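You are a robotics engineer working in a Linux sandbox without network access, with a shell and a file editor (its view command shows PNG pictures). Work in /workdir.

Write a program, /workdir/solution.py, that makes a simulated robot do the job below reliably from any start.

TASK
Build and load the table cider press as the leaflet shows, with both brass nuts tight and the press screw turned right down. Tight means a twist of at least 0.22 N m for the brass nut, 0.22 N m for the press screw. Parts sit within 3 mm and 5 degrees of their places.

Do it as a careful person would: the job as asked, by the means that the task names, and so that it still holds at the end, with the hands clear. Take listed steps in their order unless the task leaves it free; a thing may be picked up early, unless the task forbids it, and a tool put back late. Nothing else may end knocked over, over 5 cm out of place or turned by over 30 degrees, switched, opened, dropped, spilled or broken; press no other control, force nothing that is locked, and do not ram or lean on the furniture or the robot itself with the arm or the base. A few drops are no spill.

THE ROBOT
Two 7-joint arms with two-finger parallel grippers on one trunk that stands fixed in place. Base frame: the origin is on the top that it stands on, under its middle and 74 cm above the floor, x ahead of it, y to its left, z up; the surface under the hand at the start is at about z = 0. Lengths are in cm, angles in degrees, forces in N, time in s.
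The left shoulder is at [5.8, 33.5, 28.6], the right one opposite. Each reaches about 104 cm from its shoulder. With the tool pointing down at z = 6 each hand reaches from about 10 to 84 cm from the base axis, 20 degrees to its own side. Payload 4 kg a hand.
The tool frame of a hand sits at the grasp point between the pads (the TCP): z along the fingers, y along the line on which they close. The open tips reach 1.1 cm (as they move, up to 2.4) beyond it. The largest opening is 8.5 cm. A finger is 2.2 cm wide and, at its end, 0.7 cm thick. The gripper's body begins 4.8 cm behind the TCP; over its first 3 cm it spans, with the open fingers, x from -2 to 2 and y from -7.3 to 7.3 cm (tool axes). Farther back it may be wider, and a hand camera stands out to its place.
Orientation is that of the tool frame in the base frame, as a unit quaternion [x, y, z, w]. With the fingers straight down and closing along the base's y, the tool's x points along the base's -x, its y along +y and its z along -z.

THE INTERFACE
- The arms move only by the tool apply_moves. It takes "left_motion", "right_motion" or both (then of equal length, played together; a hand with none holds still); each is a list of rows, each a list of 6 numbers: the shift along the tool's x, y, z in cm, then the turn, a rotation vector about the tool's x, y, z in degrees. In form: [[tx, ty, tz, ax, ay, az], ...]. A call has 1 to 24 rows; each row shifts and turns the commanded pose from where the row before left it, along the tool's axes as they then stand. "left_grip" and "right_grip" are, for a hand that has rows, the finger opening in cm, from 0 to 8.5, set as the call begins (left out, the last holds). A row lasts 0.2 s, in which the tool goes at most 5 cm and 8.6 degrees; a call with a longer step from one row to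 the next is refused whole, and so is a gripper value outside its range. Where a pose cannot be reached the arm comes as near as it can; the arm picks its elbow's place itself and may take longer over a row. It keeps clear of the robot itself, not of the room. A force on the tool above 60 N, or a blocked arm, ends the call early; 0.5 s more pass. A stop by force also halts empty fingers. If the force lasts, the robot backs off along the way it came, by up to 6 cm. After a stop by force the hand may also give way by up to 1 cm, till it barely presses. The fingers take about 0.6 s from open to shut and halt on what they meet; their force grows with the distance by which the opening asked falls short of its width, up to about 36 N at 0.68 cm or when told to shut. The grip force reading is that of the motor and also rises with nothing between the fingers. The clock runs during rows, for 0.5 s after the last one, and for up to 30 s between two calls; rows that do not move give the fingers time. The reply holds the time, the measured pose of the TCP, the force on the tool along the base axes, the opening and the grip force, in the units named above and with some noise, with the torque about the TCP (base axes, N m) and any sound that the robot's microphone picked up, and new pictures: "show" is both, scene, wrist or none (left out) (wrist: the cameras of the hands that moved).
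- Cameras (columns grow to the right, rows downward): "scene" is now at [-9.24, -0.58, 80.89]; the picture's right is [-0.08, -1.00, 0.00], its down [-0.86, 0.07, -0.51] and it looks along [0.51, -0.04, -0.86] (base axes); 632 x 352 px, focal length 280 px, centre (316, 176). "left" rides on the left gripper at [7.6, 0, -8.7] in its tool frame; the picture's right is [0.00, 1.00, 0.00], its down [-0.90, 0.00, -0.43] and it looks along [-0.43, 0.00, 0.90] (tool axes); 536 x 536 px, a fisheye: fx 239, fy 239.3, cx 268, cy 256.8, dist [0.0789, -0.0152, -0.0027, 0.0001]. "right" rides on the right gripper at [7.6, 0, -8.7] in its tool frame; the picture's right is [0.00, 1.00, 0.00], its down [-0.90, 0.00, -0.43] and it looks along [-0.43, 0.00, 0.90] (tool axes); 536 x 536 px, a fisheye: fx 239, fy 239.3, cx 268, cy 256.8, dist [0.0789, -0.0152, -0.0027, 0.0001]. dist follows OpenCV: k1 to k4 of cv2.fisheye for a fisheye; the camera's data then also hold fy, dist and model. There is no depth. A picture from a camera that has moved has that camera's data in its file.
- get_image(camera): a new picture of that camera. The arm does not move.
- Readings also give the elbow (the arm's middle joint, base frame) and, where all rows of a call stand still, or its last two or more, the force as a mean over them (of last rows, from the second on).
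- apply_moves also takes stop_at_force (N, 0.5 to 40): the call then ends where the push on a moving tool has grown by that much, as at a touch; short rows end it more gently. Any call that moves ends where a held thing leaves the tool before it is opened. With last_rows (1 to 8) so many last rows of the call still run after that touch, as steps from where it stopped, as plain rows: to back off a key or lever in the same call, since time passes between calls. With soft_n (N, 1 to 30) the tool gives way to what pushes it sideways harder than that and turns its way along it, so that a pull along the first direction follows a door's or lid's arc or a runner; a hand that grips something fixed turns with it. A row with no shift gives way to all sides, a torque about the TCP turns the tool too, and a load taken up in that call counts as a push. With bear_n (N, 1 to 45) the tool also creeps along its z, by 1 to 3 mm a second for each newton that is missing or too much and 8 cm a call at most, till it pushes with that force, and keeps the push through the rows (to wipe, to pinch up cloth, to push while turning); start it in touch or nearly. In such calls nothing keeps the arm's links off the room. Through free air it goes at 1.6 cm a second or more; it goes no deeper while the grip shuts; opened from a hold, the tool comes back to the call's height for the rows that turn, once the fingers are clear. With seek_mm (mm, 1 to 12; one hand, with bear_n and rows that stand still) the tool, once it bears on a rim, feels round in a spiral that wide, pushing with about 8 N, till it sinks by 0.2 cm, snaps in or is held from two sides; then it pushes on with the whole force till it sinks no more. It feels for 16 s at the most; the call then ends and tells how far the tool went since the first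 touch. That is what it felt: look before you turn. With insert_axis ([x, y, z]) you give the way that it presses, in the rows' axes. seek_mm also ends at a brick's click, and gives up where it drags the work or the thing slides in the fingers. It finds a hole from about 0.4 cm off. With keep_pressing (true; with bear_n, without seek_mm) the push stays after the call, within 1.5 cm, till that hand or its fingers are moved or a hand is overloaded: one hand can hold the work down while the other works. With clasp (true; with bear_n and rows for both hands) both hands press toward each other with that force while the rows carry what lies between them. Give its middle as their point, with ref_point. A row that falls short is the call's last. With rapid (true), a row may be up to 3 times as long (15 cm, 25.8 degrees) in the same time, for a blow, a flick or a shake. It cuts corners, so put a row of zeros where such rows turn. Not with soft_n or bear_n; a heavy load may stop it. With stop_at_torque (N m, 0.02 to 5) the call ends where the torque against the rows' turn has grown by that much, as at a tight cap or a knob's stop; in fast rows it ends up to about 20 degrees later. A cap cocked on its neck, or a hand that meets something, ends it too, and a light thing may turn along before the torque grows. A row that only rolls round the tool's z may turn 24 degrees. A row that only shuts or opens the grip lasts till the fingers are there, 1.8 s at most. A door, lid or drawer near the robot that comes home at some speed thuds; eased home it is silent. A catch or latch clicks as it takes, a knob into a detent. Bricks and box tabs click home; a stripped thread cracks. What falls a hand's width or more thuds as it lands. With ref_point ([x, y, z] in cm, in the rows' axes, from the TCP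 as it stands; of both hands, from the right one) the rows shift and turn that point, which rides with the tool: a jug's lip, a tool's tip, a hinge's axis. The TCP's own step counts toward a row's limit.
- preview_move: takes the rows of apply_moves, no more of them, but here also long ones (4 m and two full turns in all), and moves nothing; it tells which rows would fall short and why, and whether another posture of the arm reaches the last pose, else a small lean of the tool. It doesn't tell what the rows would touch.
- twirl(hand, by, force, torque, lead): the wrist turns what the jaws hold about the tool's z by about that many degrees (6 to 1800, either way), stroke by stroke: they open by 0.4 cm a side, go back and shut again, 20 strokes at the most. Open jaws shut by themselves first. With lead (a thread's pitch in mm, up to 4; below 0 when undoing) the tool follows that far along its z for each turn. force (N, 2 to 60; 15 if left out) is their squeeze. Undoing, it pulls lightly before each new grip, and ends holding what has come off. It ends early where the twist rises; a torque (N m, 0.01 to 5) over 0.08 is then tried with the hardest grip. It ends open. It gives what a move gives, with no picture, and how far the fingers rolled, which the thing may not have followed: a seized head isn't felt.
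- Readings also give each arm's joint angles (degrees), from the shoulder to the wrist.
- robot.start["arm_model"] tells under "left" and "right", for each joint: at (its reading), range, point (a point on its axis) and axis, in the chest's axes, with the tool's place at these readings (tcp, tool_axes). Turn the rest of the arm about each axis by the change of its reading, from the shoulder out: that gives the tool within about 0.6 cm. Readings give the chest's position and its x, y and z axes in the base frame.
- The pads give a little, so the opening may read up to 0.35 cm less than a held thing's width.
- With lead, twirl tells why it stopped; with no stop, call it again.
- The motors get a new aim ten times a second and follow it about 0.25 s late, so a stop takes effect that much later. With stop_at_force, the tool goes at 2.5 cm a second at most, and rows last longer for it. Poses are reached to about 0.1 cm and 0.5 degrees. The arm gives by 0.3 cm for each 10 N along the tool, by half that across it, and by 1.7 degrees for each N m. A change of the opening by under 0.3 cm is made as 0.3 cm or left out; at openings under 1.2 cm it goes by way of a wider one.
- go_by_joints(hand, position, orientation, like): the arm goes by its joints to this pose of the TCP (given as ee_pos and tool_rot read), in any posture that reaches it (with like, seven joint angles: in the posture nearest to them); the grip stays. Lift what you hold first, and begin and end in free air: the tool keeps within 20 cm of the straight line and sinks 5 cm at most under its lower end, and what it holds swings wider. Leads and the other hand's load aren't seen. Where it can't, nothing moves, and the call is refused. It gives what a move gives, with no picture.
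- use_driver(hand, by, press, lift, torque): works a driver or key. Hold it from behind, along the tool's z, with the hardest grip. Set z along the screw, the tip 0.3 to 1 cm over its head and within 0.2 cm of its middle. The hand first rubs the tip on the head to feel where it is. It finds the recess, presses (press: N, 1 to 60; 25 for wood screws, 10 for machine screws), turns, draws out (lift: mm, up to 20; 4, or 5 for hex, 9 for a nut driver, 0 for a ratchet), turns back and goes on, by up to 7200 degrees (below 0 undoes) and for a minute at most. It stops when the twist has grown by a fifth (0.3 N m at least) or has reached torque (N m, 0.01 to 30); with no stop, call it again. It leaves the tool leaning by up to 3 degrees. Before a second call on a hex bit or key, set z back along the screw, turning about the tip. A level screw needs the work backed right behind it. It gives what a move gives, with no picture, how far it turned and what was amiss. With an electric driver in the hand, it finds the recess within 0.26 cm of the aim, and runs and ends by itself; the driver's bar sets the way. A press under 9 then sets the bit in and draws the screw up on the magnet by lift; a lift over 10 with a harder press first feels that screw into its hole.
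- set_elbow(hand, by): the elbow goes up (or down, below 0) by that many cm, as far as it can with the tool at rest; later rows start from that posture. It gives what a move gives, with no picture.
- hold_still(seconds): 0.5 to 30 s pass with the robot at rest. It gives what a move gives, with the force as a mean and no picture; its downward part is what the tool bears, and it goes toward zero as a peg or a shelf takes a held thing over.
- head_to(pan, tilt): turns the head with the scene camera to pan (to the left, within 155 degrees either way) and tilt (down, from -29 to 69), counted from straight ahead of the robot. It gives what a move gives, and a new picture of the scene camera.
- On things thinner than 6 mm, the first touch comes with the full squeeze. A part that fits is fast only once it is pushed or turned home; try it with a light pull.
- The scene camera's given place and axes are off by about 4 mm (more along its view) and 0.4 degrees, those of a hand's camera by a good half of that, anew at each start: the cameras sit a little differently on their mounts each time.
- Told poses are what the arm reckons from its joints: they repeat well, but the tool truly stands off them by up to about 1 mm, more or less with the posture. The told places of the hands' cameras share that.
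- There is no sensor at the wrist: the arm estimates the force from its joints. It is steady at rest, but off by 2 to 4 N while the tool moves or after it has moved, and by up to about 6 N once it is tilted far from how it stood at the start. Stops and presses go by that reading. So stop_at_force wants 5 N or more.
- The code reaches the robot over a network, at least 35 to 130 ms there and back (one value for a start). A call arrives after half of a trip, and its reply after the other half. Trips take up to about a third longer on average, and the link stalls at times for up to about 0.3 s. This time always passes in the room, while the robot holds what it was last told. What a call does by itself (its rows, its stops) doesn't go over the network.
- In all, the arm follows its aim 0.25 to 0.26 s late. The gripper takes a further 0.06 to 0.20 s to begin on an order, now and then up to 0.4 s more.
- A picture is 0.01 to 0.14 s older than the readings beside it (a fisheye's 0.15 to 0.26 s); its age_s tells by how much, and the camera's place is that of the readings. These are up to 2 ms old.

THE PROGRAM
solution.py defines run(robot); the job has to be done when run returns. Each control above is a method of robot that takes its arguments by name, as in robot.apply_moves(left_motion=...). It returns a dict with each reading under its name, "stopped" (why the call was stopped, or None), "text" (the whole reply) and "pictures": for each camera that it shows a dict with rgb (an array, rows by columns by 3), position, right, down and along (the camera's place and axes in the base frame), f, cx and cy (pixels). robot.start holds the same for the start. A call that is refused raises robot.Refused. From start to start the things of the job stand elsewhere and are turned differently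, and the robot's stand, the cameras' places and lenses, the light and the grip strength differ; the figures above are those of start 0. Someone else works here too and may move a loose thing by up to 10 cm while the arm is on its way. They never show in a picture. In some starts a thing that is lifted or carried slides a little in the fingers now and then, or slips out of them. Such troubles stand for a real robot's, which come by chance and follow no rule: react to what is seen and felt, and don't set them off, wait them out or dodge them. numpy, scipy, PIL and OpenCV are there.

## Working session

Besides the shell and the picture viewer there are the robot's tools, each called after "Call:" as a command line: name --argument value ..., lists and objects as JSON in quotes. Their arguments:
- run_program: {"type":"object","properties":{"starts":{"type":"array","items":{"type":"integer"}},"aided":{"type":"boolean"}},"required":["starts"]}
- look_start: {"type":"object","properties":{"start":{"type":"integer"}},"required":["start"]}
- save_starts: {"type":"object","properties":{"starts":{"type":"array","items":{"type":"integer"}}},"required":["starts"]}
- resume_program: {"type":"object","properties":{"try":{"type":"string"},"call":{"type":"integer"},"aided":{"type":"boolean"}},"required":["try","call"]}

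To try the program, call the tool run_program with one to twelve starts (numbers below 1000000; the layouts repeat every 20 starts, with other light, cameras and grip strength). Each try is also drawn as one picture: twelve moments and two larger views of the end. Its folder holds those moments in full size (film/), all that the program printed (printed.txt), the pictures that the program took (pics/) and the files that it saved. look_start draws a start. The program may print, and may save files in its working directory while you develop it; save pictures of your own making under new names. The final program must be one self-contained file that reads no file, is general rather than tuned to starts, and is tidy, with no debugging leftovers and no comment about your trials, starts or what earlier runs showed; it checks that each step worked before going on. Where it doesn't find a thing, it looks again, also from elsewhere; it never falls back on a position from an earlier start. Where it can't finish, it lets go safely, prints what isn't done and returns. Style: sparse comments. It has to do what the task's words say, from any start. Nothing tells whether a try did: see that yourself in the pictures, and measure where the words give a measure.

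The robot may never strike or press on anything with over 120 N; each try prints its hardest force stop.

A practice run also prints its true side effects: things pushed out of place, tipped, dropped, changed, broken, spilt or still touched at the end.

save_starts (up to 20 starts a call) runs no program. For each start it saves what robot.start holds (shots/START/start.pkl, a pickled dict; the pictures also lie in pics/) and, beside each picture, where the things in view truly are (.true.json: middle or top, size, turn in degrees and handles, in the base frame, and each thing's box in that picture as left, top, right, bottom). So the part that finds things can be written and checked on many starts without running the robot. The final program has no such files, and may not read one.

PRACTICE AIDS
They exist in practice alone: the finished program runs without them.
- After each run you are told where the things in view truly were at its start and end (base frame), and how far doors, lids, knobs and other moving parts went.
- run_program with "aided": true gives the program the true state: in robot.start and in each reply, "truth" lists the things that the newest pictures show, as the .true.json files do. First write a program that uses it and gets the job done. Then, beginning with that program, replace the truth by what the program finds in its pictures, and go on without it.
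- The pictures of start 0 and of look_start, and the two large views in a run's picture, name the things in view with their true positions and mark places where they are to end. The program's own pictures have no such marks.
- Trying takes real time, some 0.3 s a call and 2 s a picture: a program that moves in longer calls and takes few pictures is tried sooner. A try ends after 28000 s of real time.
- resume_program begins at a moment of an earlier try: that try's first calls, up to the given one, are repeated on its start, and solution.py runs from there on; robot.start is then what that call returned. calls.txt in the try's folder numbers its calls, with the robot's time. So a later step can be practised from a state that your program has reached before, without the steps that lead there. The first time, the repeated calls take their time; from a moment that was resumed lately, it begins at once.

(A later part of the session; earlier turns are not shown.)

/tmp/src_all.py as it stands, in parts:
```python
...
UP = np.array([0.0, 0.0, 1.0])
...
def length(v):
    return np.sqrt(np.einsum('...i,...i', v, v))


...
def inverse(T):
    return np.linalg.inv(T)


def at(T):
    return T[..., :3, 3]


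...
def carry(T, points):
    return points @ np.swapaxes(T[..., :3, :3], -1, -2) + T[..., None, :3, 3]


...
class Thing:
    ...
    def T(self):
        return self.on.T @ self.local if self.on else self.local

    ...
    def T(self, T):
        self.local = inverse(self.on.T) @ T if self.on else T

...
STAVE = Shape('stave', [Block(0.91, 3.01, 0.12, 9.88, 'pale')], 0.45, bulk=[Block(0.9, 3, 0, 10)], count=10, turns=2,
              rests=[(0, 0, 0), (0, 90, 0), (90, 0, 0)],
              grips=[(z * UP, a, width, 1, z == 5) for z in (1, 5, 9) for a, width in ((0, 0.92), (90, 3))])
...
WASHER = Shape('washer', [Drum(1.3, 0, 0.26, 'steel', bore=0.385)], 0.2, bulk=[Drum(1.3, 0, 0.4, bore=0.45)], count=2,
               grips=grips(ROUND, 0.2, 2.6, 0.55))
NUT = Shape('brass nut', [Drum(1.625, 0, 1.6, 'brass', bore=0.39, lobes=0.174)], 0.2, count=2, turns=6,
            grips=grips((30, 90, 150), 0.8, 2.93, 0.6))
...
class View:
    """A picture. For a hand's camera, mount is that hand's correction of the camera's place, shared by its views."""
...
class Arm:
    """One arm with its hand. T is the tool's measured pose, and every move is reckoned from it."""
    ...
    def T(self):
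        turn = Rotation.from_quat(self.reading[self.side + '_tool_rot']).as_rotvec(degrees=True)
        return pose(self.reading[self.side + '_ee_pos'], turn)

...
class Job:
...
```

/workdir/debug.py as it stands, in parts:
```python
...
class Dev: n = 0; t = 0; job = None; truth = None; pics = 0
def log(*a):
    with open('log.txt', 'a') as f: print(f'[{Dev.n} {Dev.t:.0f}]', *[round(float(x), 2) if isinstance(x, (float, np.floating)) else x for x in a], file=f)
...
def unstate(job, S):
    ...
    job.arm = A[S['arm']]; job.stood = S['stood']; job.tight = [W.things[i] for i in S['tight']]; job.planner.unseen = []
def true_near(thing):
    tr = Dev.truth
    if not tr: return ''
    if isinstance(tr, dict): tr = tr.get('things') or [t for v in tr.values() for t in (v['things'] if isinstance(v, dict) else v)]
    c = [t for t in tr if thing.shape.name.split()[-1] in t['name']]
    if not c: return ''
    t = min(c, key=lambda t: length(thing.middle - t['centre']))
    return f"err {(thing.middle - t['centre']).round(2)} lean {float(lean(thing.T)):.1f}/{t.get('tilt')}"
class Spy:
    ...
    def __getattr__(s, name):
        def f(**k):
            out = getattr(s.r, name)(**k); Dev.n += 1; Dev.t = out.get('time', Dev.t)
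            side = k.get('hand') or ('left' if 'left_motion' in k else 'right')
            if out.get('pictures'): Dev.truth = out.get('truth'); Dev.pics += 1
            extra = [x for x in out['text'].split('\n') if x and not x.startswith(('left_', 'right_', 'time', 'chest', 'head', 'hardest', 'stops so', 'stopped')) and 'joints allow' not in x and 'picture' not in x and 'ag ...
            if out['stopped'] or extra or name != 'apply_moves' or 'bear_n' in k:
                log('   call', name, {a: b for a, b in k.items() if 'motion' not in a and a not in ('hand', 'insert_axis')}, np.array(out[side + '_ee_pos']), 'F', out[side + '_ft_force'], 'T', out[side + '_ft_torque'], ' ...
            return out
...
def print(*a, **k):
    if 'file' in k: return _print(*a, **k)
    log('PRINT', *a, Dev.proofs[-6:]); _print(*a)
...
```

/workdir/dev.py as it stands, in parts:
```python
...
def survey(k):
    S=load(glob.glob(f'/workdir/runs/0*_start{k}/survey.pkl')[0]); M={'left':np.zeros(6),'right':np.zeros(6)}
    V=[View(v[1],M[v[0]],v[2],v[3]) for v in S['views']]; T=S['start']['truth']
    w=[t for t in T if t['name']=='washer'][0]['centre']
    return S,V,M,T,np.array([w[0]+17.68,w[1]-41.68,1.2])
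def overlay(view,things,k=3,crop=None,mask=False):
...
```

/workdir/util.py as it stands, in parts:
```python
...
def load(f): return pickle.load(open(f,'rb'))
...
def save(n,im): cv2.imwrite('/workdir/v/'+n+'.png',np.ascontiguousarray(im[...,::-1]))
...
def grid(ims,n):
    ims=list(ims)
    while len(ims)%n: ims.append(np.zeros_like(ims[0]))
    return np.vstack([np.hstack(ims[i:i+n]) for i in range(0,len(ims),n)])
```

```bash
cd /workdir && grep -A200 -m1 TIGHTEN runs/013_start20/log.txt | grep -v -e set_elbow -e ' plan ' -e ' picked' -e REVIEW | cut -c1-420 | head -40; echo; grep -A200 -m1 TIGHTEN runs/013_start22/log.txt | grep -v -e set_elbow -e ' plan ' -e ' picked' -e REVIEW | cut -c1-420 | head -24; grep END runs/013*/log.txt; ls runs/013_start20/pics | tail -4; ls runs/013_start20/pics | wc -l
```

```text
[464 843] TIGHTEN brass nut [ 50.55 -16.09  19.9   -0.     0.   -44.57]
[475 866]    call apply_moves {'bear_n': 6} [ 50.48 -16.03  22.68] F [1.0, 0.6, 5.6] T [-0.48, 0.38, 0.0] o 2.92 j7 43.7  []
[476 873]    call apply_moves {'bear_n': 6} [ 50.48 -16.    22.59] F [0.4, 1.5, 4.7] T [-0.37, 0.37, 0.05] o 2.92 j7 -170.9  []
[481 882]    call apply_moves {'bear_n': 6} [ 50.49 -16.03  22.59] F [4.5, 0.0, 7.0] T [-0.29, 0.65, -0.07] o 2.97 j7 8.4  []
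[482 889]    call apply_moves {'bear_n': 6} [ 50.18 -15.16  22.5 ] F [-0.6, 11.9, 5.0] T [0.03, 0.95, 0.05] o 2.92 j7 -176.5  []
[486 945]    call twirl {'by': 720, 'lead': 1.25, 'torque': 0.33} [ 50.18 -15.18  22.37] F [2.2, 0.5, -1.2] T [-0.04, 0.34, 0.01] o 4.49 j7 -123.0  ['fingers rolled: 720.0', 'strokes: 5']
[487 1004]    call twirl {'by': 720, 'lead': 1.25, 'torque': 0.33} [ 50.19 -15.18  22.17] F [2.6, 1.5, -1.7] T [-0.24, 0.48, -0.03] o 4.49 j7 -110.5  ['fingers rolled: 720.0', 'strokes: 5']
[488 1045]    call twirl {'by': 720, 'lead': 1.25, 'torque': 0.33} [ 50.24 -15.23  22.15] F [2.7, 1.9, -0.5] T [-0.34, 0.41, 0.04] o 4.49 j7 -23.2 the twist at the wrist rose to the torque asked for ['fingers rolled: 299.0', 'strokes: 4']
[495 1059] PRINT Trying again: the brass nut is not to be seen [('s nut', 0.65), ('s nut', 0.21)]
[503 1071] TIGHTEN brass nut [ 50.56 -15.66  19.21  -0.    -0.01 -16.2 ]
[508 1087] PRINT Trying again: the brass nut is not to be seen [('s nut', 0.29)]
[516 1101] TIGHTEN brass nut [ 50.24 -15.52  18.52   0.02  -0.03 -21.37]
[525 1118]    call apply_moves {'bear_n': 6} [ 50.19 -15.24  21.97] F [-0.6, 0.4, 6.5] T [-0.45, 0.64, 0.26] o 2.97 j7 75.4  []
[526 1124]    call apply_moves {'bear_n': 6} [ 50.15 -15.24  21.09] F [1.6, 0.6, 7.5] T [-0.47, 0.49, 0.29] o 3.36 j7 -137.2  []
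[531 1134]    call apply_moves {'bear_n': 6} [ 50.19 -15.18  21.91] F [0.9, 2.4, 5.4] T [-0.47, 0.14, 0.03] o 3.4 j7 43.5  []
[532 1141]    call apply_moves {'bear_n': 6} [ 50.21 -15.19  21.08] F [0.1, -0.8, 5.6] T [-0.12, 0.32, 0.58] o 3.31 j7 -158.3  []
[536 1159]    call twirl {'by': 720, 'lead': 1.25, 'torque': 0.33} [ 50.23 -15.27  21.86] F [2.5, 1.7, -0.8] T [-0.35, 0.45, -0.08] o 5.04 j7 41.6 the twist at the wrist rose to the torque asked for ['fingers rolled: 0.0', 'strokes: 2']
[545 1179] PRINT Trying again: the brass nut has not gone down [('s nut', 0.61), ('s nut', 0.58)]
[545 1179] TIGHTEN brass nut [ 50.16 -15.2   19.36  -0.04  -0.03  12.61]
[554 1198]    call apply_moves {'bear_n': 6} [ 50.16 -15.23  21.88] F [1.2, 2.3, 4.4] T [-0.63, 0.07, -0.32] o 2.97 j7 39.3  []
[555 1205]    call apply_moves {'bear_n': 6} [ 50.16 -15.21  21.15] F [1.1, 0.9, 6.9] T [-0.37, 0.38, 0.04] o 2.97 j7 -173.9  []
[560 1214]    call apply_moves {'bear_n': 6} [ 50.21 -15.21  21.77] F [-0.1, 0.8, 7.0] T [-0.02, 0.42, 0.22] o 2.97 j7 2.8  []
[561 1221]    call apply_moves {'bear_n': 6} [ 50.31 -15.17  21.15] F [2.7, 1.8, 2.3] T [-0.14, 0.35, -0.29] o 2.99 j7 -176.9  []
[565 1239]    call twirl {'by': 720, 'lead': 1.25, 'torque': 0.33} [ 50.22 -15.07  21.71] F [1.2, 0.6, -0.5] T [-0.22, 0.23, 0.01] o 4.44 j7 5.0 the twist at the wrist rose to the torque asked for ['fingers rolled: 1.0', 'strokes: 2']
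[573 1258] PRINT Trying again: the brass nut has not gone down [('s nut', 0.62), ('s nut', 0.58)]
[573 1258] TIGHTEN brass nut [ 50.15 -15.2   19.32  -0.03  -0.05   8.25]
[583 1278]    call apply_moves {'bear_n': 6} [ 50.15 -15.22  21.96] F [4.5, 0.6, 4.4] T [-0.46, 0.35, -0.28] o 2.97 j7 92.3  []
[584 1285]    call apply_moves {'bear_n': 6} [ 50.09 -15.39  21.12] F [1.7, -2.7, 6.3] T [0.06, 0.92, -0.41] o 2.97 j7 -121.3  []
[589 1295]    call apply_moves {'bear_n': 6} [ 50.14 -15.18  21.93] F [0.1, -2.2, 9.7] T [-0.04, 0.74, -0.45] o 2.97 j7 61.0  []
[590 1302]    call apply_moves {'bear_n': 6} [ 50.15 -15.19  21.13] F [-1.0, 1.4, 6.3] T [-0.34, 0.32, -0.34] o 2.97 j7 -142.3  []
[594 1320]    call twirl {'by': 720, 'lead': 1.25, 'torque': 0.33} [ 50.14 -15.2   21.76] F [2.6, 0.5, 0.1] T [-0.24, 0.5, -0.07] o 4.44 j7 61.6 the twist at the wrist rose to the torque asked for ['fingers rolled: 1.0', 'strokes: 2']
[602 1340] PRINT Trying again: the brass nut has not gone down [('s nut', 0.65), ('s nut', 0.61)]
[602 1340] TIGHTEN brass nut [ 50.14 -15.23  19.36  -0.04  -0.04   5.13]
[611 1360]    call apply_moves {'bear_n': 6} [ 50.14 -15.18  21.95] F [-0.9, -1.8, 6.8] T [-0.03, -0.01, 0.01] o 2.97 j7 88.2  []
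[612 1364]    call apply_moves {'bear_n': 6} [ 51.1  -15.49  21.57] F [6.7, 2.0, 0.6] T [-0.26, 0.42, -0.05] o 0.0 j7 -25.4 stopped in row 12 (right hand): the held thing left the tool; the comm []
[617 1376]    call apply_moves {'bear_n': 6} [ 50.14 -15.22  21.15] F [1.4, 0.3, 5.5] T [0.05, 0.56, -0.17] o 0.0 j7 61.6  []
[618 1382]    call apply_moves {'bear_n': 6} [ 50.23 -15.27  21.15] F [1.9, -0.6, 6.5] T [-0.4, 0.63, -0.13] o 0.0 j7 -141.9  []
[622 1392]    call twirl {'by': 720, 'lead': 1.25, 'torque': 0.33} [ 50.15 -15.25  21.69] F [1.8, 3.0, 0.0] T [-0.6, 0.35, -0.23] o 0.0 j7 56.0 the jaws are shut, and hold nothing ['fingers rolled: 0.0', 'strokes: 0']
[631 1412] PRINT Trying again: the brass nut is not to be seen [('s nut', 0.66), ('s nut', 0.02)]
[640 1426] TIGHTEN brass nut [ 50.44 -15.2   18.58  -0.04  -0.01  27.95]

[461 838] TIGHTEN brass nut [34.84 -0.25 19.9   0.    0.   14.72]
[471 857]    call apply_moves {'bear_n': 6} [34.99 -0.28 22.71] F [1.2, -0.4, 6.9] T [-0.04, 0.03, -0.2] o 2.94 j7 25.7  []
[472 864]    call apply_moves {'bear_n': 6} [34.91 -0.36 22.62] F [-0.3, -4.0, 5.2] T [0.14, -0.07, -0.07] o 2.91 j7 -176.5  []
[477 873]    call apply_moves {'bear_n': 6} [34.97 -0.32 22.61] F [-0.3, 0.1, 5.5] T [-0.13, -0.44, -0.12] o 2.94 j7 -19.6  []
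[478 880]    call apply_moves {'bear_n': 6} [34.69 -0.43 23.65] F [2.5, -2.4, -24.1] T [0.76, 0.47, -0.09] o 2.94 j7 -175.1  []
[482 948]    call twirl {'by': 720, 'lead': 1.25, 'torque': 0.33} [34.29  0.43 22.42] F [1.3, 0.4, 1.7] T [-0.01, 0.12, -0.08] o 4.99 j7 5.6  ['fingers rolled: 720.0', 'strokes: 6']
[483 1001]    call twirl {'by': 720, 'lead': 1.25, 'torque': 0.33} [34.34  0.45 22.23] F [0.0, 0.2, 1.9] T [-0.02, 0.04, -0.07] o 4.5 j7 -135.8  ['fingers rolled: 720.0', 'strokes: 5']
[484 1042]    call twirl {'by': 720, 'lead': 1.25, 'torque': 0.33} [34.3   0.44 22.1 ] F [-1.3, 0.7, 2.2] T [-0.05, -0.1, -0.1] o 4.5 j7 -44.7 the twist at the wrist rose to the torque asked for ['fingers rolled: 305.0', 'strokes: 4']
[491 1060] PRINT Trying again: the brass nut is not to be seen [('s nut', 0.66), ('s nut', 0.12)]
[499 1073] TIGHTEN brass nut [34.17  0.41 20.24  0.    0.01 28.81]
[510 1099]    call apply_moves {'bear_n': 6} [34.32  0.46 22.02] F [1.5, -3.4, 6.5] T [0.17, -0.1, -0.28] o 2.94 j7 -5.0  []
[511 1106]    call apply_moves {'bear_n': 6} [34.16  0.47 21.22] F [-1.2, -0.6, 5.3] T [-0.06, 0.24, -0.11] o 3.19 j7 -176.8  []
[516 1116]    call apply_moves {'bear_n': 6} [34.27  0.42 21.87] F [2.0, -2.2, 4.9] T [0.21, 0.01, -0.29] o 3.19 j7 -27.8  []
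[517 1122]    call apply_moves {'bear_n': 6} [34.83  0.19 21.3 ] F [10.8, -2.2, 5.3] T [-0.35, -0.26, 0.02] o 2.33 j7 -176.3  []
[521 1132]    call twirl {'by': 720, 'lead': 1.25, 'torque': 0.33} [34.29  0.28 21.56] F [-0.3, 2.4, 0.9] T [-0.24, 0.02, -0.1] o 0.0 j7 -28.2 the jaws are shut, and hold nothing ['fingers rolled: 0.0', 'strokes: 0']
[528 1151] PRINT Trying again: the brass nut is not to be seen [('s nut', 0.67), ('s nut', 0.03)]
[536 1166] TIGHTEN brass nut [38.83 -0.83 20.43  0.    0.02 29.68]
[547 1193]    call apply_moves {'bear_n': 6} [38.8  -0.86 21.99] F [-0.2, -0.1, 6.8] T [-0.18, 0.07, 0.21] o 2.94 j7 43.7  []
[548 1199]    call apply_moves {'bear_n': 6} [38.85 -0.79 21.17] F [0.1, 0.7, 7.3] T [-0.06, 0.01, -0.02] o 2.91 j7 -171.8  []
[553 1209]    call apply_moves {'bear_n': 6} [38.77 -0.82 21.79] F [2.5, 0.8, 5.2] T [-0.18, -0.16, -0.06] o 2.94 j7 2.2  []
[554 1216]    call apply_moves {'bear_n': 6} [38.25 -0.29 21.21] F [-5.8, 8.6, 5.2] T [-0.07, 0.05, -0.05] o 2.91 j7 -176.7  []
[558 1235]    call twirl {'by': 720, 'lead': 1.25, 'torque': 0.33} [38.4  -0.74 21.8 ] F [-0.6, 1.9, 2.2] T [-0.2, -0.15, -0.11] o 4.5 j7 -0.3 the twist at the wrist rose to the torque asked for ['fingers rolled: 2.0', 'strokes: 2']
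[565 1252] PRINT Trying again: the brass nut is not to be seen [('s nut', 0.7), ('s nut', 0.23)]
[574 1270] TIGHTEN brass nut [38.22 -0.22 18.87  0.01  0.    6.07]
runs/013_start20/log.txt:[689 1534] END real 2941.83 pics 178
runs/013_start21/log.txt:[292 599] END real 1151.49 pics 74
runs/013_start22/log.txt:[783 1819] END real 3607.67 pics 188
runs/013_start23/log.txt:[325 665] END real 1234.81 pics 88
747_right.json
747_right.png
749_right.json
749_right.png
362
```

```bash
cd /workdir && grep -B22 -m1 'does not go in' runs/013_start21/log.txt | grep -v set_elbow | cut -c1-250; echo; grep -B22 -A16 -m1 'does not go in' runs/013_start23/log.txt | grep -v set_elbow| cut -c1-250; echo; grep -B8 -A14 -m1 'not in its place' runs/013_start22/log.txt | grep -v set_elbow| cut -c1-250
```

```text
[249 489]  confirm [ 0.   -0.01 -0.  ] [('stave', 0.8)] err [-0.01  0.08 -0.  ] lean 0.0/0
[249 489]  plan left 4.3 [39.69 40.58  6.2 ] w 0.92 tilt 0.0 0.0 to [56.55 -2.08  8.6 ] 
[251 492]  confirm [-0.    0.04 -0.  ] [('stave', 0.79)] err [-0.01  0.12 -0.  ] lean 0.0/0
[255 499]  picked 0.87
[257 505]  sight hold [-0.06  1.62 -0.02] [ 0.25  0.01 -0.01] seat [ 0.04  0.2  -0.  ] [('stave', 0.6), (' ring', 0.73)] err [ 0.12  0.3  -0.05] lean 1.4/1
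[260 511]  sight hold [0.24 3.28 0.  ] [ 0.45 -0.04 -0.03] seat [-0.02 -0.03 -0.  ] [('stave', 0.86), (' ring', 0.75)] err [0.14 0.44 0.05] lean 3.3/2
[263 515]    call apply_moves {'stop_at_force': 6.5} [56.58 -1.86 16.22] F [-1.7, -1.5, -1.6] T [0.23, -0.39, 0.31] o 0.87 j7 -95.6 stopped in row 5 (left hand): the force on the tool changed by as much []
[264 516]    call apply_moves {'stop_at_force': 6.5} [56.52 -1.83 16.18] F [-1.3, -1.5, -1.0] T [0.32, -0.32, 0.36] o 0.87 j7 -95.6 stopped in row 4 (left hand): the force on the tool changed by as much []
[266 518]  sight hold [ 0.48  0.33 -0.04] [ 0.12 -0.07 -0.  ] seat [-0.02  0.01 -0.  ] [('stave', 0.78), (' ring', 0.77)] err [0.03 0.54 0.08] lean 0.5/6
[269 522]    call apply_moves {'stop_at_force': 6.5} [56.51 -1.81 16.17] F [-3.0, -0.8, -1.9] T [0.1, -0.67, 0.23] o 0.87 j7 -95.8 stopped in row 5 (left hand): the force on the tool changed by as much []
[270 523]    call apply_moves {'stop_at_force': 6.5} [56.54 -1.81 16.16] F [-2.6, -0.4, -1.6] T [0.03, -0.51, 0.19] o 0.87 j7 -95.8 stopped in row 4 (left hand): the force on the tool changed by as much []
[271 540]    call apply_moves {'bear_n': 8, 'seek_mm': 5} [55.97 -1.58 16.02] F [-1.4, -4.9, 5.4] T [-0.3, -0.72, 0.11] o 0.87 j7 -93.3  ['the left tool went since the first touch: [-0.59, 0.26, -0.12]']
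[272 542]    call apply_moves {'stop_at_force': 6.5} [56.04 -1.53 16.03] F [-2.0, -0.8, -0.5] T [0.21, -0.43, 0.08] o 0.87 j7 -93.3 stopped in row 4 (left hand): the force on the tool changed by as much []
[274 544]  sight hold [-0.37  0.83  0.16] [ 0.22  0.07 -0.01] seat [-0.15 -0.15 -0.  ] [('stave', 0.59), (' ring', 0.74)] err [0.15 0.6  0.1 ] lean 1.5/7
[277 548]    call apply_moves {'stop_at_force': 6.5} [56.47 -2.07 16.3 ] F [-1.6, -0.9, 0.0] T [0.11, -0.49, 0.32] o 0.87 j7 -95.5 stopped in row 4 (left hand): the force on the tool changed by as much []
[278 565]    call apply_moves {'bear_n': 8, 'seek_mm': 5} [56.35 -1.99 15.99] F [-3.4, -0.4, 7.8] T [-0.05, -0.12, 0.31] o 0.87 j7 -94.0  ['the left tool went since the first touch: [-0.12, 0.06, -0.29]']
[279 566]    call apply_moves {'stop_at_force': 6.5} [56.4  -1.93 15.97] F [-0.7, -1.0, -0.3] T [0.06, -0.33, 0.28] o 0.87 j7 -93.9 stopped in row 4 (left hand): the force on the tool changed by as much []
[281 568]  sight hold [ 0.59  0.82 -0.1 ] [ 0.2  -0.1  -0.01] seat [ 0.01 -0.09 -0.  ] [('stave', 0.64), (' ring', 0.64)] err [0.17 0.7  0.19] lean 1.0/6
[284 572]    call apply_moves {'stop_at_force': 6.5} [56.29 -2.09 16.  ] F [0.2, 0.4, -1.0] T [0.03, -0.03, 0.23] o 0.87 j7 -94.5 stopped in row 4 (left hand): the force on the tool changed by as much []
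[285 573]    call apply_moves {'stop_at_force': 6.5} [56.33 -2.07 15.99] F [0.3, 0.1, -0.8] T [0.03, -0.14, 0.24] o 0.87 j7 -94.4 stopped in row 4 (left hand): the force on the tool changed by as much []
[286 590]    call apply_moves {'bear_n': 8, 'seek_mm': 5} [55.81 -2.15 15.91] F [-0.1, -3.2, 8.6] T [-0.24, -0.55, 0.3] o 0.87 j7 -93.5  ['the left tool went since the first touch: [-0.51, -0.08, -0.08]']
[287 592]    call apply_moves {'stop_at_force': 6.5} [55.84 -2.07 15.92] F [1.3, -2.7, -0.8] T [-0.01, -0.81, 0.4] o 0.87 j7 -93.7 stopped in row 4 (left hand): the force on the tool changed by as much []
[288 593] PRINT Trying again: the stave does not go in [('stave', 0.64), (' ring', 0.64)]

[230 458]  plan right 6.52 [13.88 18.88  6.2 ] w 0.92 tilt 12.0 12.0 to [48.59 -5.09  8.6 ] 
[232 460]  confirm [ 0.02  0.01 -0.  ] [('stave', 0.83), ('stave', 0.81)] err [-0.01  0.09 -0.  ] lean 0.0/0
[236 467]  picked 0.88
[238 473]  sight hold [0.17 0.02 0.33] [-0.07  0.02 -0.  ] seat [ 0.08  0.05 -0.  ] [('stave', 0.82), (' ring', 0.85)] err [0.03 0.02 0.02] lean 0.2/0
[241 479]  sight hold [-0.07  2.73  0.01] [ 0.35  0.01 -0.1 ] seat [-0.    0.04 -0.  ] [('stave', 0.7), (' ring', 0.86)] err [-0.1   0.21  0.05] lean 2.5/0
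[244 482]    call apply_moves {'stop_at_force': 6.5} [48.42 -4.54 16.21] F [0.2, 0.7, 0.6] T [-0.04, 0.13, 0.16] o 0.88 j7 57.8 stopped in row 4 (right hand): the force on the tool changed by as muc []
[245 484]    call apply_moves {'stop_at_force': 6.5} [48.41 -4.53 16.21] F [-0.3, 0.4, 0.5] T [0.05, 0.06, 0.18] o 0.88 j7 57.7 stopped in row 4 (right hand): the force on the tool changed by as muc []
[247 485]  sight hold [ 0.5   0.87 -0.1 ] [ 0.16 -0.08 -0.03] seat [-0. -0. -0.] [('stave', 0.74), (' ring', 0.82)] err [-0.1   0.21  0.06] lean 1.1/3
[250 489]    call apply_moves {'stop_at_force': 6.5} [48.36 -4.6  16.14] F [1.1, 1.0, 0.9] T [0.03, 0.32, 0.09] o 0.88 j7 56.4 stopped in row 4 (right hand): the force on the tool changed by as muc []
[251 490]    call apply_moves {'stop_at_force': 6.5} [48.34 -4.61 16.14] F [0.9, 1.3, 0.5] T [-0.09, 0.31, 0.09] o 0.88 j7 56.4 stopped in row 4 (right hand): the force on the tool changed by as muc []
[252 507]    call apply_moves {'bear_n': 8, 'seek_mm': 5} [47.93 -4.38 15.98] F [2.4, -0.5, 7.9] T [-0.14, -0.03, 0.16] o 0.88 j7 54.5  ['the right tool went since the first touch: [-0.38, 0.19, -0.15]']
[253 508]    call apply_moves {'stop_at_force': 6.5} [47.9  -4.33 15.99] F [3.0, 1.4, -0.5] T [0.07, 0.0, 0.08] o 0.88 j7 54.6 stopped in row 3 (right hand): the force on the tool changed by as muc []
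[255 510]  sight hold [-1.39 -1.29  0.57] [0.06 0.2  0.04] seat [ 0.   -0.14 -0.  ] [('stave', None), ('stave', 0.67), ('stave', 0.74), (' ring', 0.82)] err [-0.24  0.51  0.12] lean 2.0/7
[258 514]    call apply_moves {'stop_at_force': 6.5} [48.59 -4.95 16.11] F [2.4, 0.9, 1.0] T [0.09, 0.36, 0.05] o 0.88 j7 57.8 stopped in row 4 (right hand): the force on the tool changed by as muc []
[259 516]    call apply_moves {'stop_at_force': 6.5} [48.59 -4.94 16.11] F [0.9, 1.3, -0.5] T [-0.12, 0.13, 0.11] o 0.88 j7 57.8 stopped in row 4 (right hand): the force on the tool changed by as muc []
[260 533]    call apply_moves {'bear_n': 8, 'seek_mm': 5} [48.51 -4.34 15.87] F [-1.8, -1.6, 9.1] T [-0.23, 0.29, 0.05] o 0.88 j7 56.7  ['the right tool went since the first touch: [-0.06, 0.59, -0.24]']
[261 534]    call apply_moves {'stop_at_force': 6.5} [48.54 -4.34 15.89] F [-0.8, -0.2, 1.3] T [-0.08, 0.16, 0.0] o 0.92 j7 57.0 stopped in row 4 (right hand): the force on the tool changed by as muc []
[263 536]  sight hold [ 1.59 -2.84 -0.24] [-0.32 -0.25  0.11] seat [ 0.26 -0.13  0.  ] [('stave', 0.45), ('stave', 0.45), ('stave', 0.45), (' ring', 0.75)] err [-0.31  0.62  0.21] lean 3.3/9
[266 540]    call apply_moves {'stop_at_force': 6.5} [48.79 -5.29 16.06] F [1.5, 0.4, 0.6] T [-0.05, 0.18, 0.29] o 0.88 j7 58.2 stopped in row 3 (right hand): the force on the tool changed by as muc []
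[267 541]    call apply_moves {'stop_at_force': 6.5} [48.82 -5.26 16.05] F [0.3, 0.0, 0.6] T [0.02, 0.16, 0.26] o 0.88 j7 58.3 stopped in row 4 (right hand): the force on the tool changed by as muc []
[268 558]    call apply_moves {'bear_n': 8, 'seek_mm': 5} [48.28 -5.01 15.94] F [0.7, -1.0, 8.4] T [-0.15, -0.16, 0.07] o 0.88 j7 56.4  ['the right tool went since the first touch: [-0.55, 0.23, -0.12]']
[269 559]    call apply_moves {'stop_at_force': 6.5} [48.26 -4.92 15.92] F [2.7, 0.6, 0.2] T [0.06, 0.01, 0.08] o 0.88 j7 56.4 stopped in row 3 (right hand): the force on the tool changed by as muc []
[270 560] PRINT Trying again: the stave does not go in [('stave', 0.45), ('stave', 0.45), ('stave', 0.45), (' ring', 0.75)]
[272 567]  sight hold [-0.81 -5.45  0.35] [-1.    0.16  0.14] seat [0. 0. 0.] [('stave', 0.85)] err [0.05 0.13 0.25] lean 5.6/6
[275 570]  sight hold [ 0.27 -1.3  -0.12] [-0.07 -0.05  0.02] seat [0. 0. 0.] [('stave', 0.47)] err [-0.01  0.22  0.24] lean 1.2/1
[278 574]  release at [0.06 0.06 0.2 ] F [0.7, 1.0, 4.1]
[281 578]  seated [ 0.06 -0.01  0.  ] [('stave', 0.82)] err [0.04 0.07 0.  ] lean 0.1/0
[289 590] REVIEW (array([48.94, -5.28]), 22) missing [] top hoop [ 79.2 -26.    2.2] 0.85 ; pulp bag [ 68.6 -13.2   5.2] 0.73 ; pressing plate [ 71.3 -43.3   3.1] 0.72 ; beam [54.8  4.   2.2] 0.95 ; stave [11.8 21.8  6.2] 0.56 ; stave [ 56.9 -32.    
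[289 590] BRING stave
[289 590]  plan right 4.25 [ 56.94 -32.03   6.2 ] w 0.92 tilt 0.07 0.1 to [48.95 -5.29  8.6 ] 
[291 595]  confirm [-0.03 -0.03  0.  ] [('stave', 0.87)] err [0.01 0.04 0.  ] lean 0.1/0
[291 595]  plan right 4.04 [ 56.91 -32.06   6.2 ] w 0.92 tilt 0.07 0.1 to [48.95 -5.29  8.6 ] 
[293 598]  confirm [ 0.01  0.03 -0.  ] [('stave', 0.83)] err [0.03 0.08 0.  ] lean 0.1/0
[297 604]  picked 0.88
[300 611]  sight hold [-0.09 -0.22  0.17] [-0.05  0.03 -0.  ] seat [-0.12 -0.16 -0.  ] [('stave', 0.34), ('stave', 0.33), ('stave', 0.3), (' ring', 0.78)] err [ 0.04  0.04 -0.02] lean 0.1/0
[303 617]  sight hold [-0.07  0.12  0.28] [0.06 0.04 0.  ] seat [ 0.05 -0.09 -0.  ] [('stave', 0.31), ('stave', 0.31), ('stave', 0.29), (' ring', 0.81)] err [-0.04  0.14 -0.05] lean 0.3/0
[306 620]    call apply_moves {'stop_at_force': 6.5} [48.84 -5.53 16.04] F [1.3, -0.1, -0.1] T [0.01, 0.13, 0.15] o 0.88 j7 70.8 stopped in row 5 (right hand): the force on the tool changed by as muc []
[307 623]  release at [ 0.01  0.06 -0.01] F [1.9, 0.7, 2.3]

[265 503]  confirm [0.06 0.09 0.01] [(' hoop', 0.86), (' hoop', 0.89)] err [-0.06  0.13 -0.01] lean 8.0/8
[265 503]  plan right 4.11 [ 85.14 -25.57   2.09] w 1.76 tilt 24.28 31.09 to [42.71 -8.01 13.29] 
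[267 507]  confirm [-0.01 -0.01 -0.  ] [(' hoop', 0.78), (' hoop', 0.79)] err [-0.07  0.11 -0.01] lean 8.0/8
[271 514]  picked 1.77
[274 522]  sight hold [-1.12 -1.22 -0.24] [ 0.19  0.06 -0.17] seat [-0.02  0.02 -0.  ] [(' hoop', 0.37), (' hoop', 0.68), (' hoop', 0.68), (' ring', 0.52)] err [-0.09  0.13 -0.05] lean 1.8/2
[277 526]  sight hold [0.03 0.17 0.04] [ 0.03 -0.    0.  ] seat [ 0.02 -0.01 -0.  ] [(' hoop', 0.68), (' ring', 0.56)] err [-0.11  0.06 -0.06] lean 0.3/0
[280 530]  release at [0.04 0.03 0.19] F [0.8, -0.7, -0.8]
[288 541] PRINT Trying again: the top hoop is not in its place [(' hoop', 0.42), (' hoop', 0.81), (' hoop', 0.8)]
[288 541] BRING top hoop
[288 541]  plan right 2.75 [42.83 -8.08 12.93] w 1.76 tilt 0.25 0.2 to [42.71 -8.   13.29] 
[290 547]  confirm [ 0.04 -0.    0.01] [(' hoop', 0.76), (' hoop', 0.77)] err [-0.03  0.02 -0.06] lean 0.5/0
[290 547]  plan right 2.73 [42.87 -8.08 12.94] w 1.76 tilt 0.51 0.12 to [42.71 -8.   13.29] 
[292 551]  confirm [-0.01 -0.    0.01] [(' hoop', 0.74), (' hoop', 0.74)] err [-0.04  0.01 -0.05] lean 0.5/0
[296 558]  picked 1.8
[298 560]  sight hold [ 0.1   0.35 -0.04] [0.03 0.01 0.01] seat [ 0.03 -0.   -0.  ] [(' hoop', 0.57), (' ring', 0.67)] err [-0.01  0.03 -0.05] lean 0.6/0
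[301 564]  sight hold [ 0.08 -0.21  0.07] [-0.04  0.    0.01] seat [-0.   -0.03 -0.  ] [(' hoop', 0.68), (' ring', 0.7)] err [-0.01  0.07 -0.09] lean 0.2/0
[304 568]  release at [-0.   -0.06 -0.09] F [0.0, 0.8, -0.8]
[307 572]  seated [-0.17 -0.08  0.  ] [(' hoop', 0.42)] err [-0.13 -0.02  0.29] lean 0.0/0
[307 572] BRING pulp bag
[307 572]  plan right 0.45 [ 68.42 -13.28   5.15] w 2.09 tilt 0.0 0.0 to [42.76 -8.08  8.1 ] 
[309 576]  confirm [0.04 0.02 0.  ] [('p bag', 0.81)] err [ 0.06  0.04 -0.05] lean 0.0/0
[309 576]  plan right 0.42 [ 68.46 -13.26   5.15] w 2.09 tilt 0.0 0.0 to [42.76 -8.08  8.1 ] 
```

```bash
cd /workdir && ls runs/013_start21/pics | tail -24 | tr '\n' ' '; cat runs/013_start21/pics/$(ls runs/013_start21/pics | tail -2 | head -1); sed -n '265,280p' runs/013_start21/calls.txt; python3 -c "
from dev import *
S=survey(20)[0]
class R: start=S['start']
for s in ('left','right'): a=Arm(R,s); print(a.sense,a.shoulder,a.upper,a.fore,a.hand, S['start']['arm_model'][s]['axis'], S['start']['arm_model'][s]['at'])
"
```

```text
261_left.json 261_left.png 267_left.json 267_left.png 271_left.json 271_left.png 277_left.json 277_left.png 287_left.json 287_left.png 289_left.json 289_left.png 291_left.json 291_left.png 297_left.json 297_left.png 301_left.json 301_left.png 307_left.json 307_left.png 316_left.json 316_left.png 323_left.json 323_left.png {"position": [57.98, 6.48, 24.62], "right": [0.9822, -0.1876, 0.0095], "down": [-0.1645, -0.8345, 0.5258], "along": [-0.0906, -0.518, -0.8506], "f": 239.0, "cx": 268.0, "cy": 256.8, "fy": 239.3, "dist": [0.0789, -0.0152, -0.0027, 0.0001], "model": "fisheye", "age_s": 0.25}265 517.4 s apply_moves
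266 518.4 s apply_moves
267 519.3 s apply_moves
268 520.1 s apply_moves
269 521.8 s apply_moves
270 523.2 s apply_moves
271 540.4 s apply_moves
272 541.8 s apply_moves
273 542.6 s apply_moves
274 543.7 s apply_moves
275 545.1 s apply_moves
276 546.1 s apply_moves
277 547.6 s apply_moves
278 564.8 s apply_moves
279 566.2 s apply_moves
280 567.1 s apply_moves
[-1.  1.  1.  1.  1.  1.  1.] [ 6.   33.01 28.58] 42.08205080553942 31.441835188169282 30.950021001608377 [[0.0, 0.0, -1.0], [-0.0705, 0.9975, 0.0], [0.2039, 0.0144, 0.9789], [0.4429, 0.8904, -0.1053], [0.8837, -0.4534, -0.1167], [0.4565, 0.8897, 0.0007], [0.0013, 0.0001, -1.0]] [-4.04, 11.79, -31.02, 86.6, 6.13, 83.23, 152.82]
[ 1.  1.  1.  1. -1.  1. -1.] [  6.   -32.99  28.58] 42.07540492972112 31.450548484883377 30.95004200320252 [[0.0, 0.0, 1.0], [0.0805, 0.9968, 0.0], [-0.3146, 0.0254, -0.9489], [-0.5806, 0.7856, 0.2136], [-0.796, -0.6029, 0.054], [-0.6038, 0.7971, 0.0001], [0.0011, 0.0007, 1.0]] [-4.62, 18.4, -42.58, 79.4, 12.34, 86.98, 142.82]
```

```bash
cd /workdir && df -h /workdir | tail -1; cat > rp.py <<'EOF'
# offline replay helpers for dev runs
from dev import *
import json
from PIL import Image
RESUME=''
_d=open('/workdir/debug.py').read(); exec(_d[:_d.index('def true_near')].replace("def log(","def _log("))
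_S=survey(20)[0]['start']
class _R: start=_S; Refused=Exception
def camtool(p):
    u,_,v=np.linalg.svd(np.column_stack([p[k] for k in ('right','down','along')])); T=np.eye(4); T[:3,:3]=u@v; T[:3,3]=p['position']; return T
_a=Arm(_R,'left'); CAM=inverse(_a.T)@camtool(_S['pictures']['left'])
def pics(run):
    out=[]
    for f in sorted(glob.glob(f'/workdir/runs/{run}/pics/*.json')):
        if 'true' in f or 'scene' in f: continue
        p=json.load(open(f)); p['file']=f[:-5]; p['side']=f[:-5].split('_')[-1]; p['n']=int(os.path.basename(f).split('_')[0]); p['tool']=camtool(p)@inverse(CAM); out.append(p)
    return sorted(out,key=lambda p:p['n'])
def setup(run,n):
    job=Job(_R); unstate(job,load(f'/workdir/runs/{run}/state{n}.pkl')); return job
def view_of(job,p,opening):
    a=[x for x in job.arms if x.side==p['side']][0]; r=dict(a.reading); r[a.side+'_ee_pos']=at(p['tool']); r[a.side+'_tool_rot']=Rotation.from_matrix(p['tool'][:3,:3]).as_quat(); r[a.side+'_opening']=opening; a.reading=r
    q=dict(p); q['rgb']=np.array(Image.open(p['file']+'.png').convert('RGB'))
    for k in ('position','right','down','along'): q[k]=np.array(q[k])
    return View(q,a.mount,p['tool'],opening)
EOF
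cat > c8.py <<'EOF'
from rp import *
ims=[]
for run,n,tcp in (('013_start21',255,(56.5,-1.9)),('013_start23',236,(48.4,-4.6))):
    job=setup(run,n); P=[p for p in pics(run) if length(at(p['tool'])[:2]-tcp)<1.3 and at(p['tool'])[2]<27]
    print([(p['n'],at(p['tool']).round(1)) for p in P])
    for p in P[:3] if n==255 else P[:3]:
        v=view_of(job,p,.87); L=job.arm.load
        ims.append(overlay(v,[t for t in job.world.things],k=4,crop=(carry(L.T,np.array([[0,0,3.]]))[0] if L.T[2,2]>0 else carry(L.T,np.array([[0,0,7.]]))[0],520)))
save('a',grid(ims,3))
EOF
OMP_NUM_THREADS=1 python3 c8.py
```

```text
/dev/vda        252G  2.4G   79G   3% /
[(297, array([56.5, -2. , 25.8])), (301, array([56.7, -1.7, 17.4])), (307, array([56.6, -1.7, 17.1])), (316, array([56.1, -1.4, 16.8])), (323, array([56.5, -1.8, 16.9]))]
[(276, array([48.4, -4.8, 25.5])), (279, array([48.4, -4.6, 17.2])), (285, array([48.4, -4.4, 17. ])), (294, array([47.7, -4.3, 16.8])), (303, array([48.6, -4.2, 16.7])), (342, array([48.9, -5.2, 25.5])), (345, array([48.9, -5.3, 17.1])), (353, array([48.9, -5.4, 18.8]))]
```

View /workdir/v/a.png

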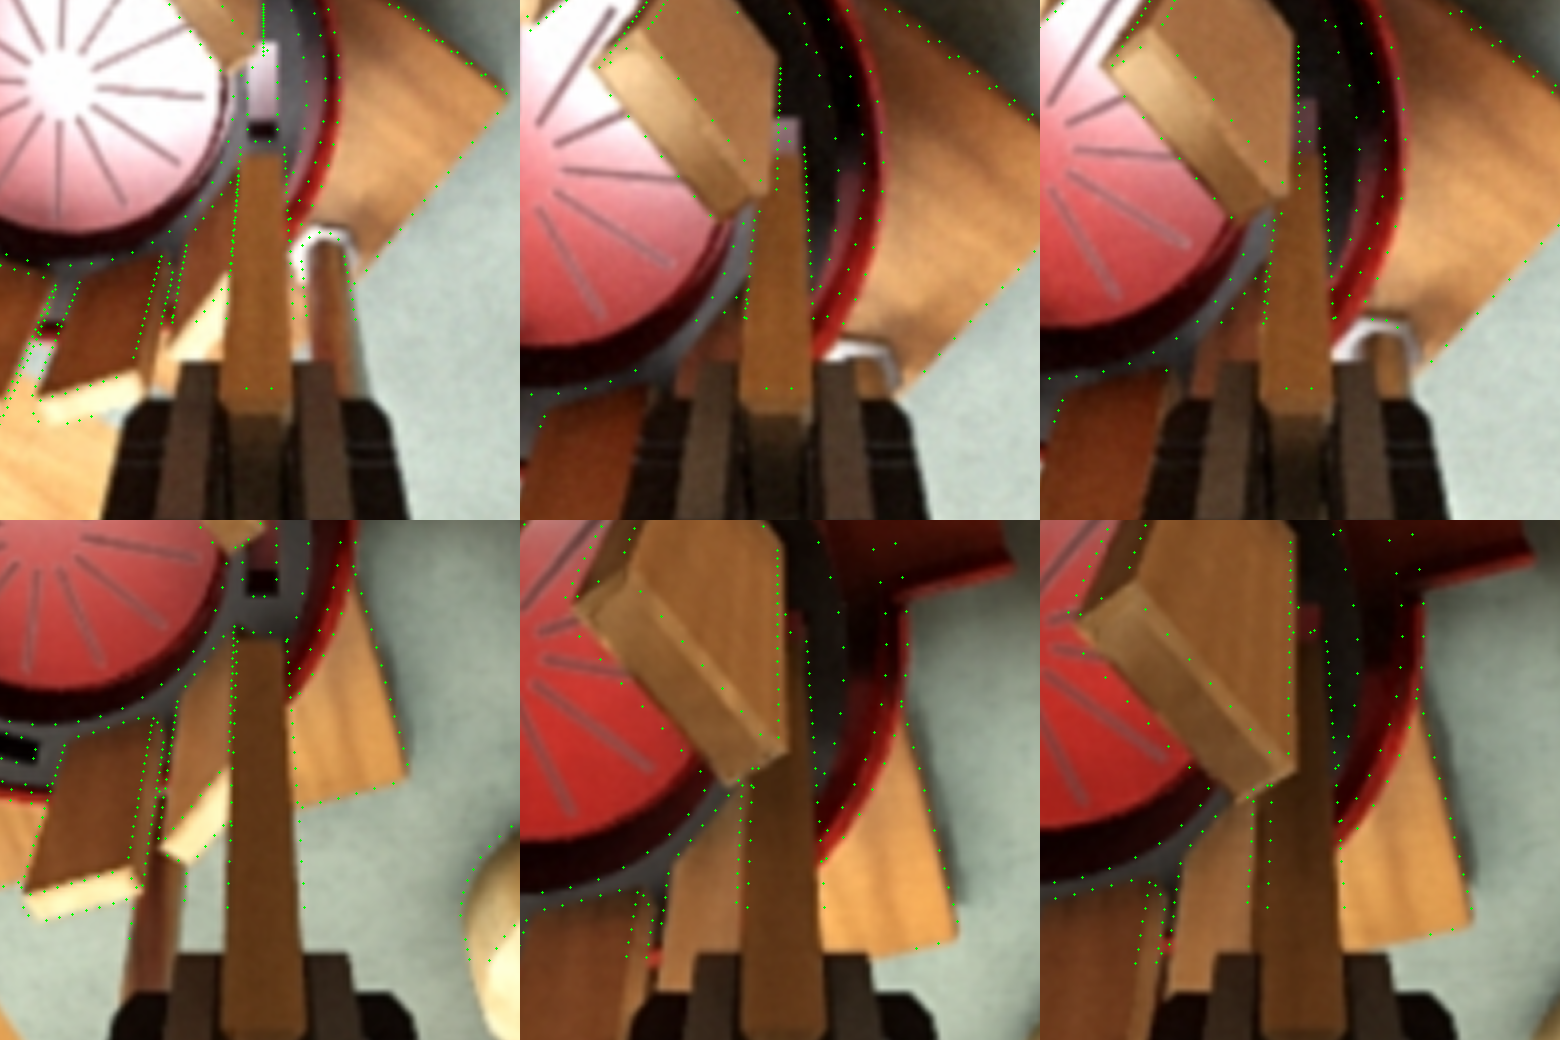

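```bash
cd /workdir && ls runs/013_start20/pics | grep -c true; cat > c9.py <<'EOF'
from rp import *
import re
ims=[]
def picks(run):
    return [(int(m.group(1)),float(m.group(2))) for m in re.finditer(r'\[(\d+) \d+\]  picked ([\d.]+)',open(f'runs/{run}/log.txt').read())]
def held_views(run):
    "for each pick: job, the pictures taken while held"
    P=pics(run); out=[]; i=0
    for n,o in picks(run):
        job=setup(run,n); L=job.arm.load; stood=job.stood
        G=stood@inverse(L.local)
        while i<len(P) and not (length(at(P[i]['tool'])-at(G)-5*UP)<.8): i+=1
        out.append((n,o,job,P[i],P[i+1:i+3])); i+=1
    return out
if __name__=='__main__':
    for run in ('013_start20','013_start22'):
        H=held_views(run)
        for n,o,job,hov,Q in [H[1],H[3]]+[h for h in H if h[2].arm.load.shape in (WASHER,NUT)][1:3]:
            v=view_of(job,Q[0],o); L=job.arm.load
            k=5 if L.shape is STAVE else 4
            ims.append(cv2.resize(overlay(v,[L],k=k,crop=(L.middle+(2*UP if L.shape is STAVE else 0),640 if k==5 else 400)),(420,420),interpolation=cv2.INTER_AREA))
    save('a',grid(ims,4))
EOF
OMP_NUM_THREADS=1 python3 c9.py
```

```text
0
```

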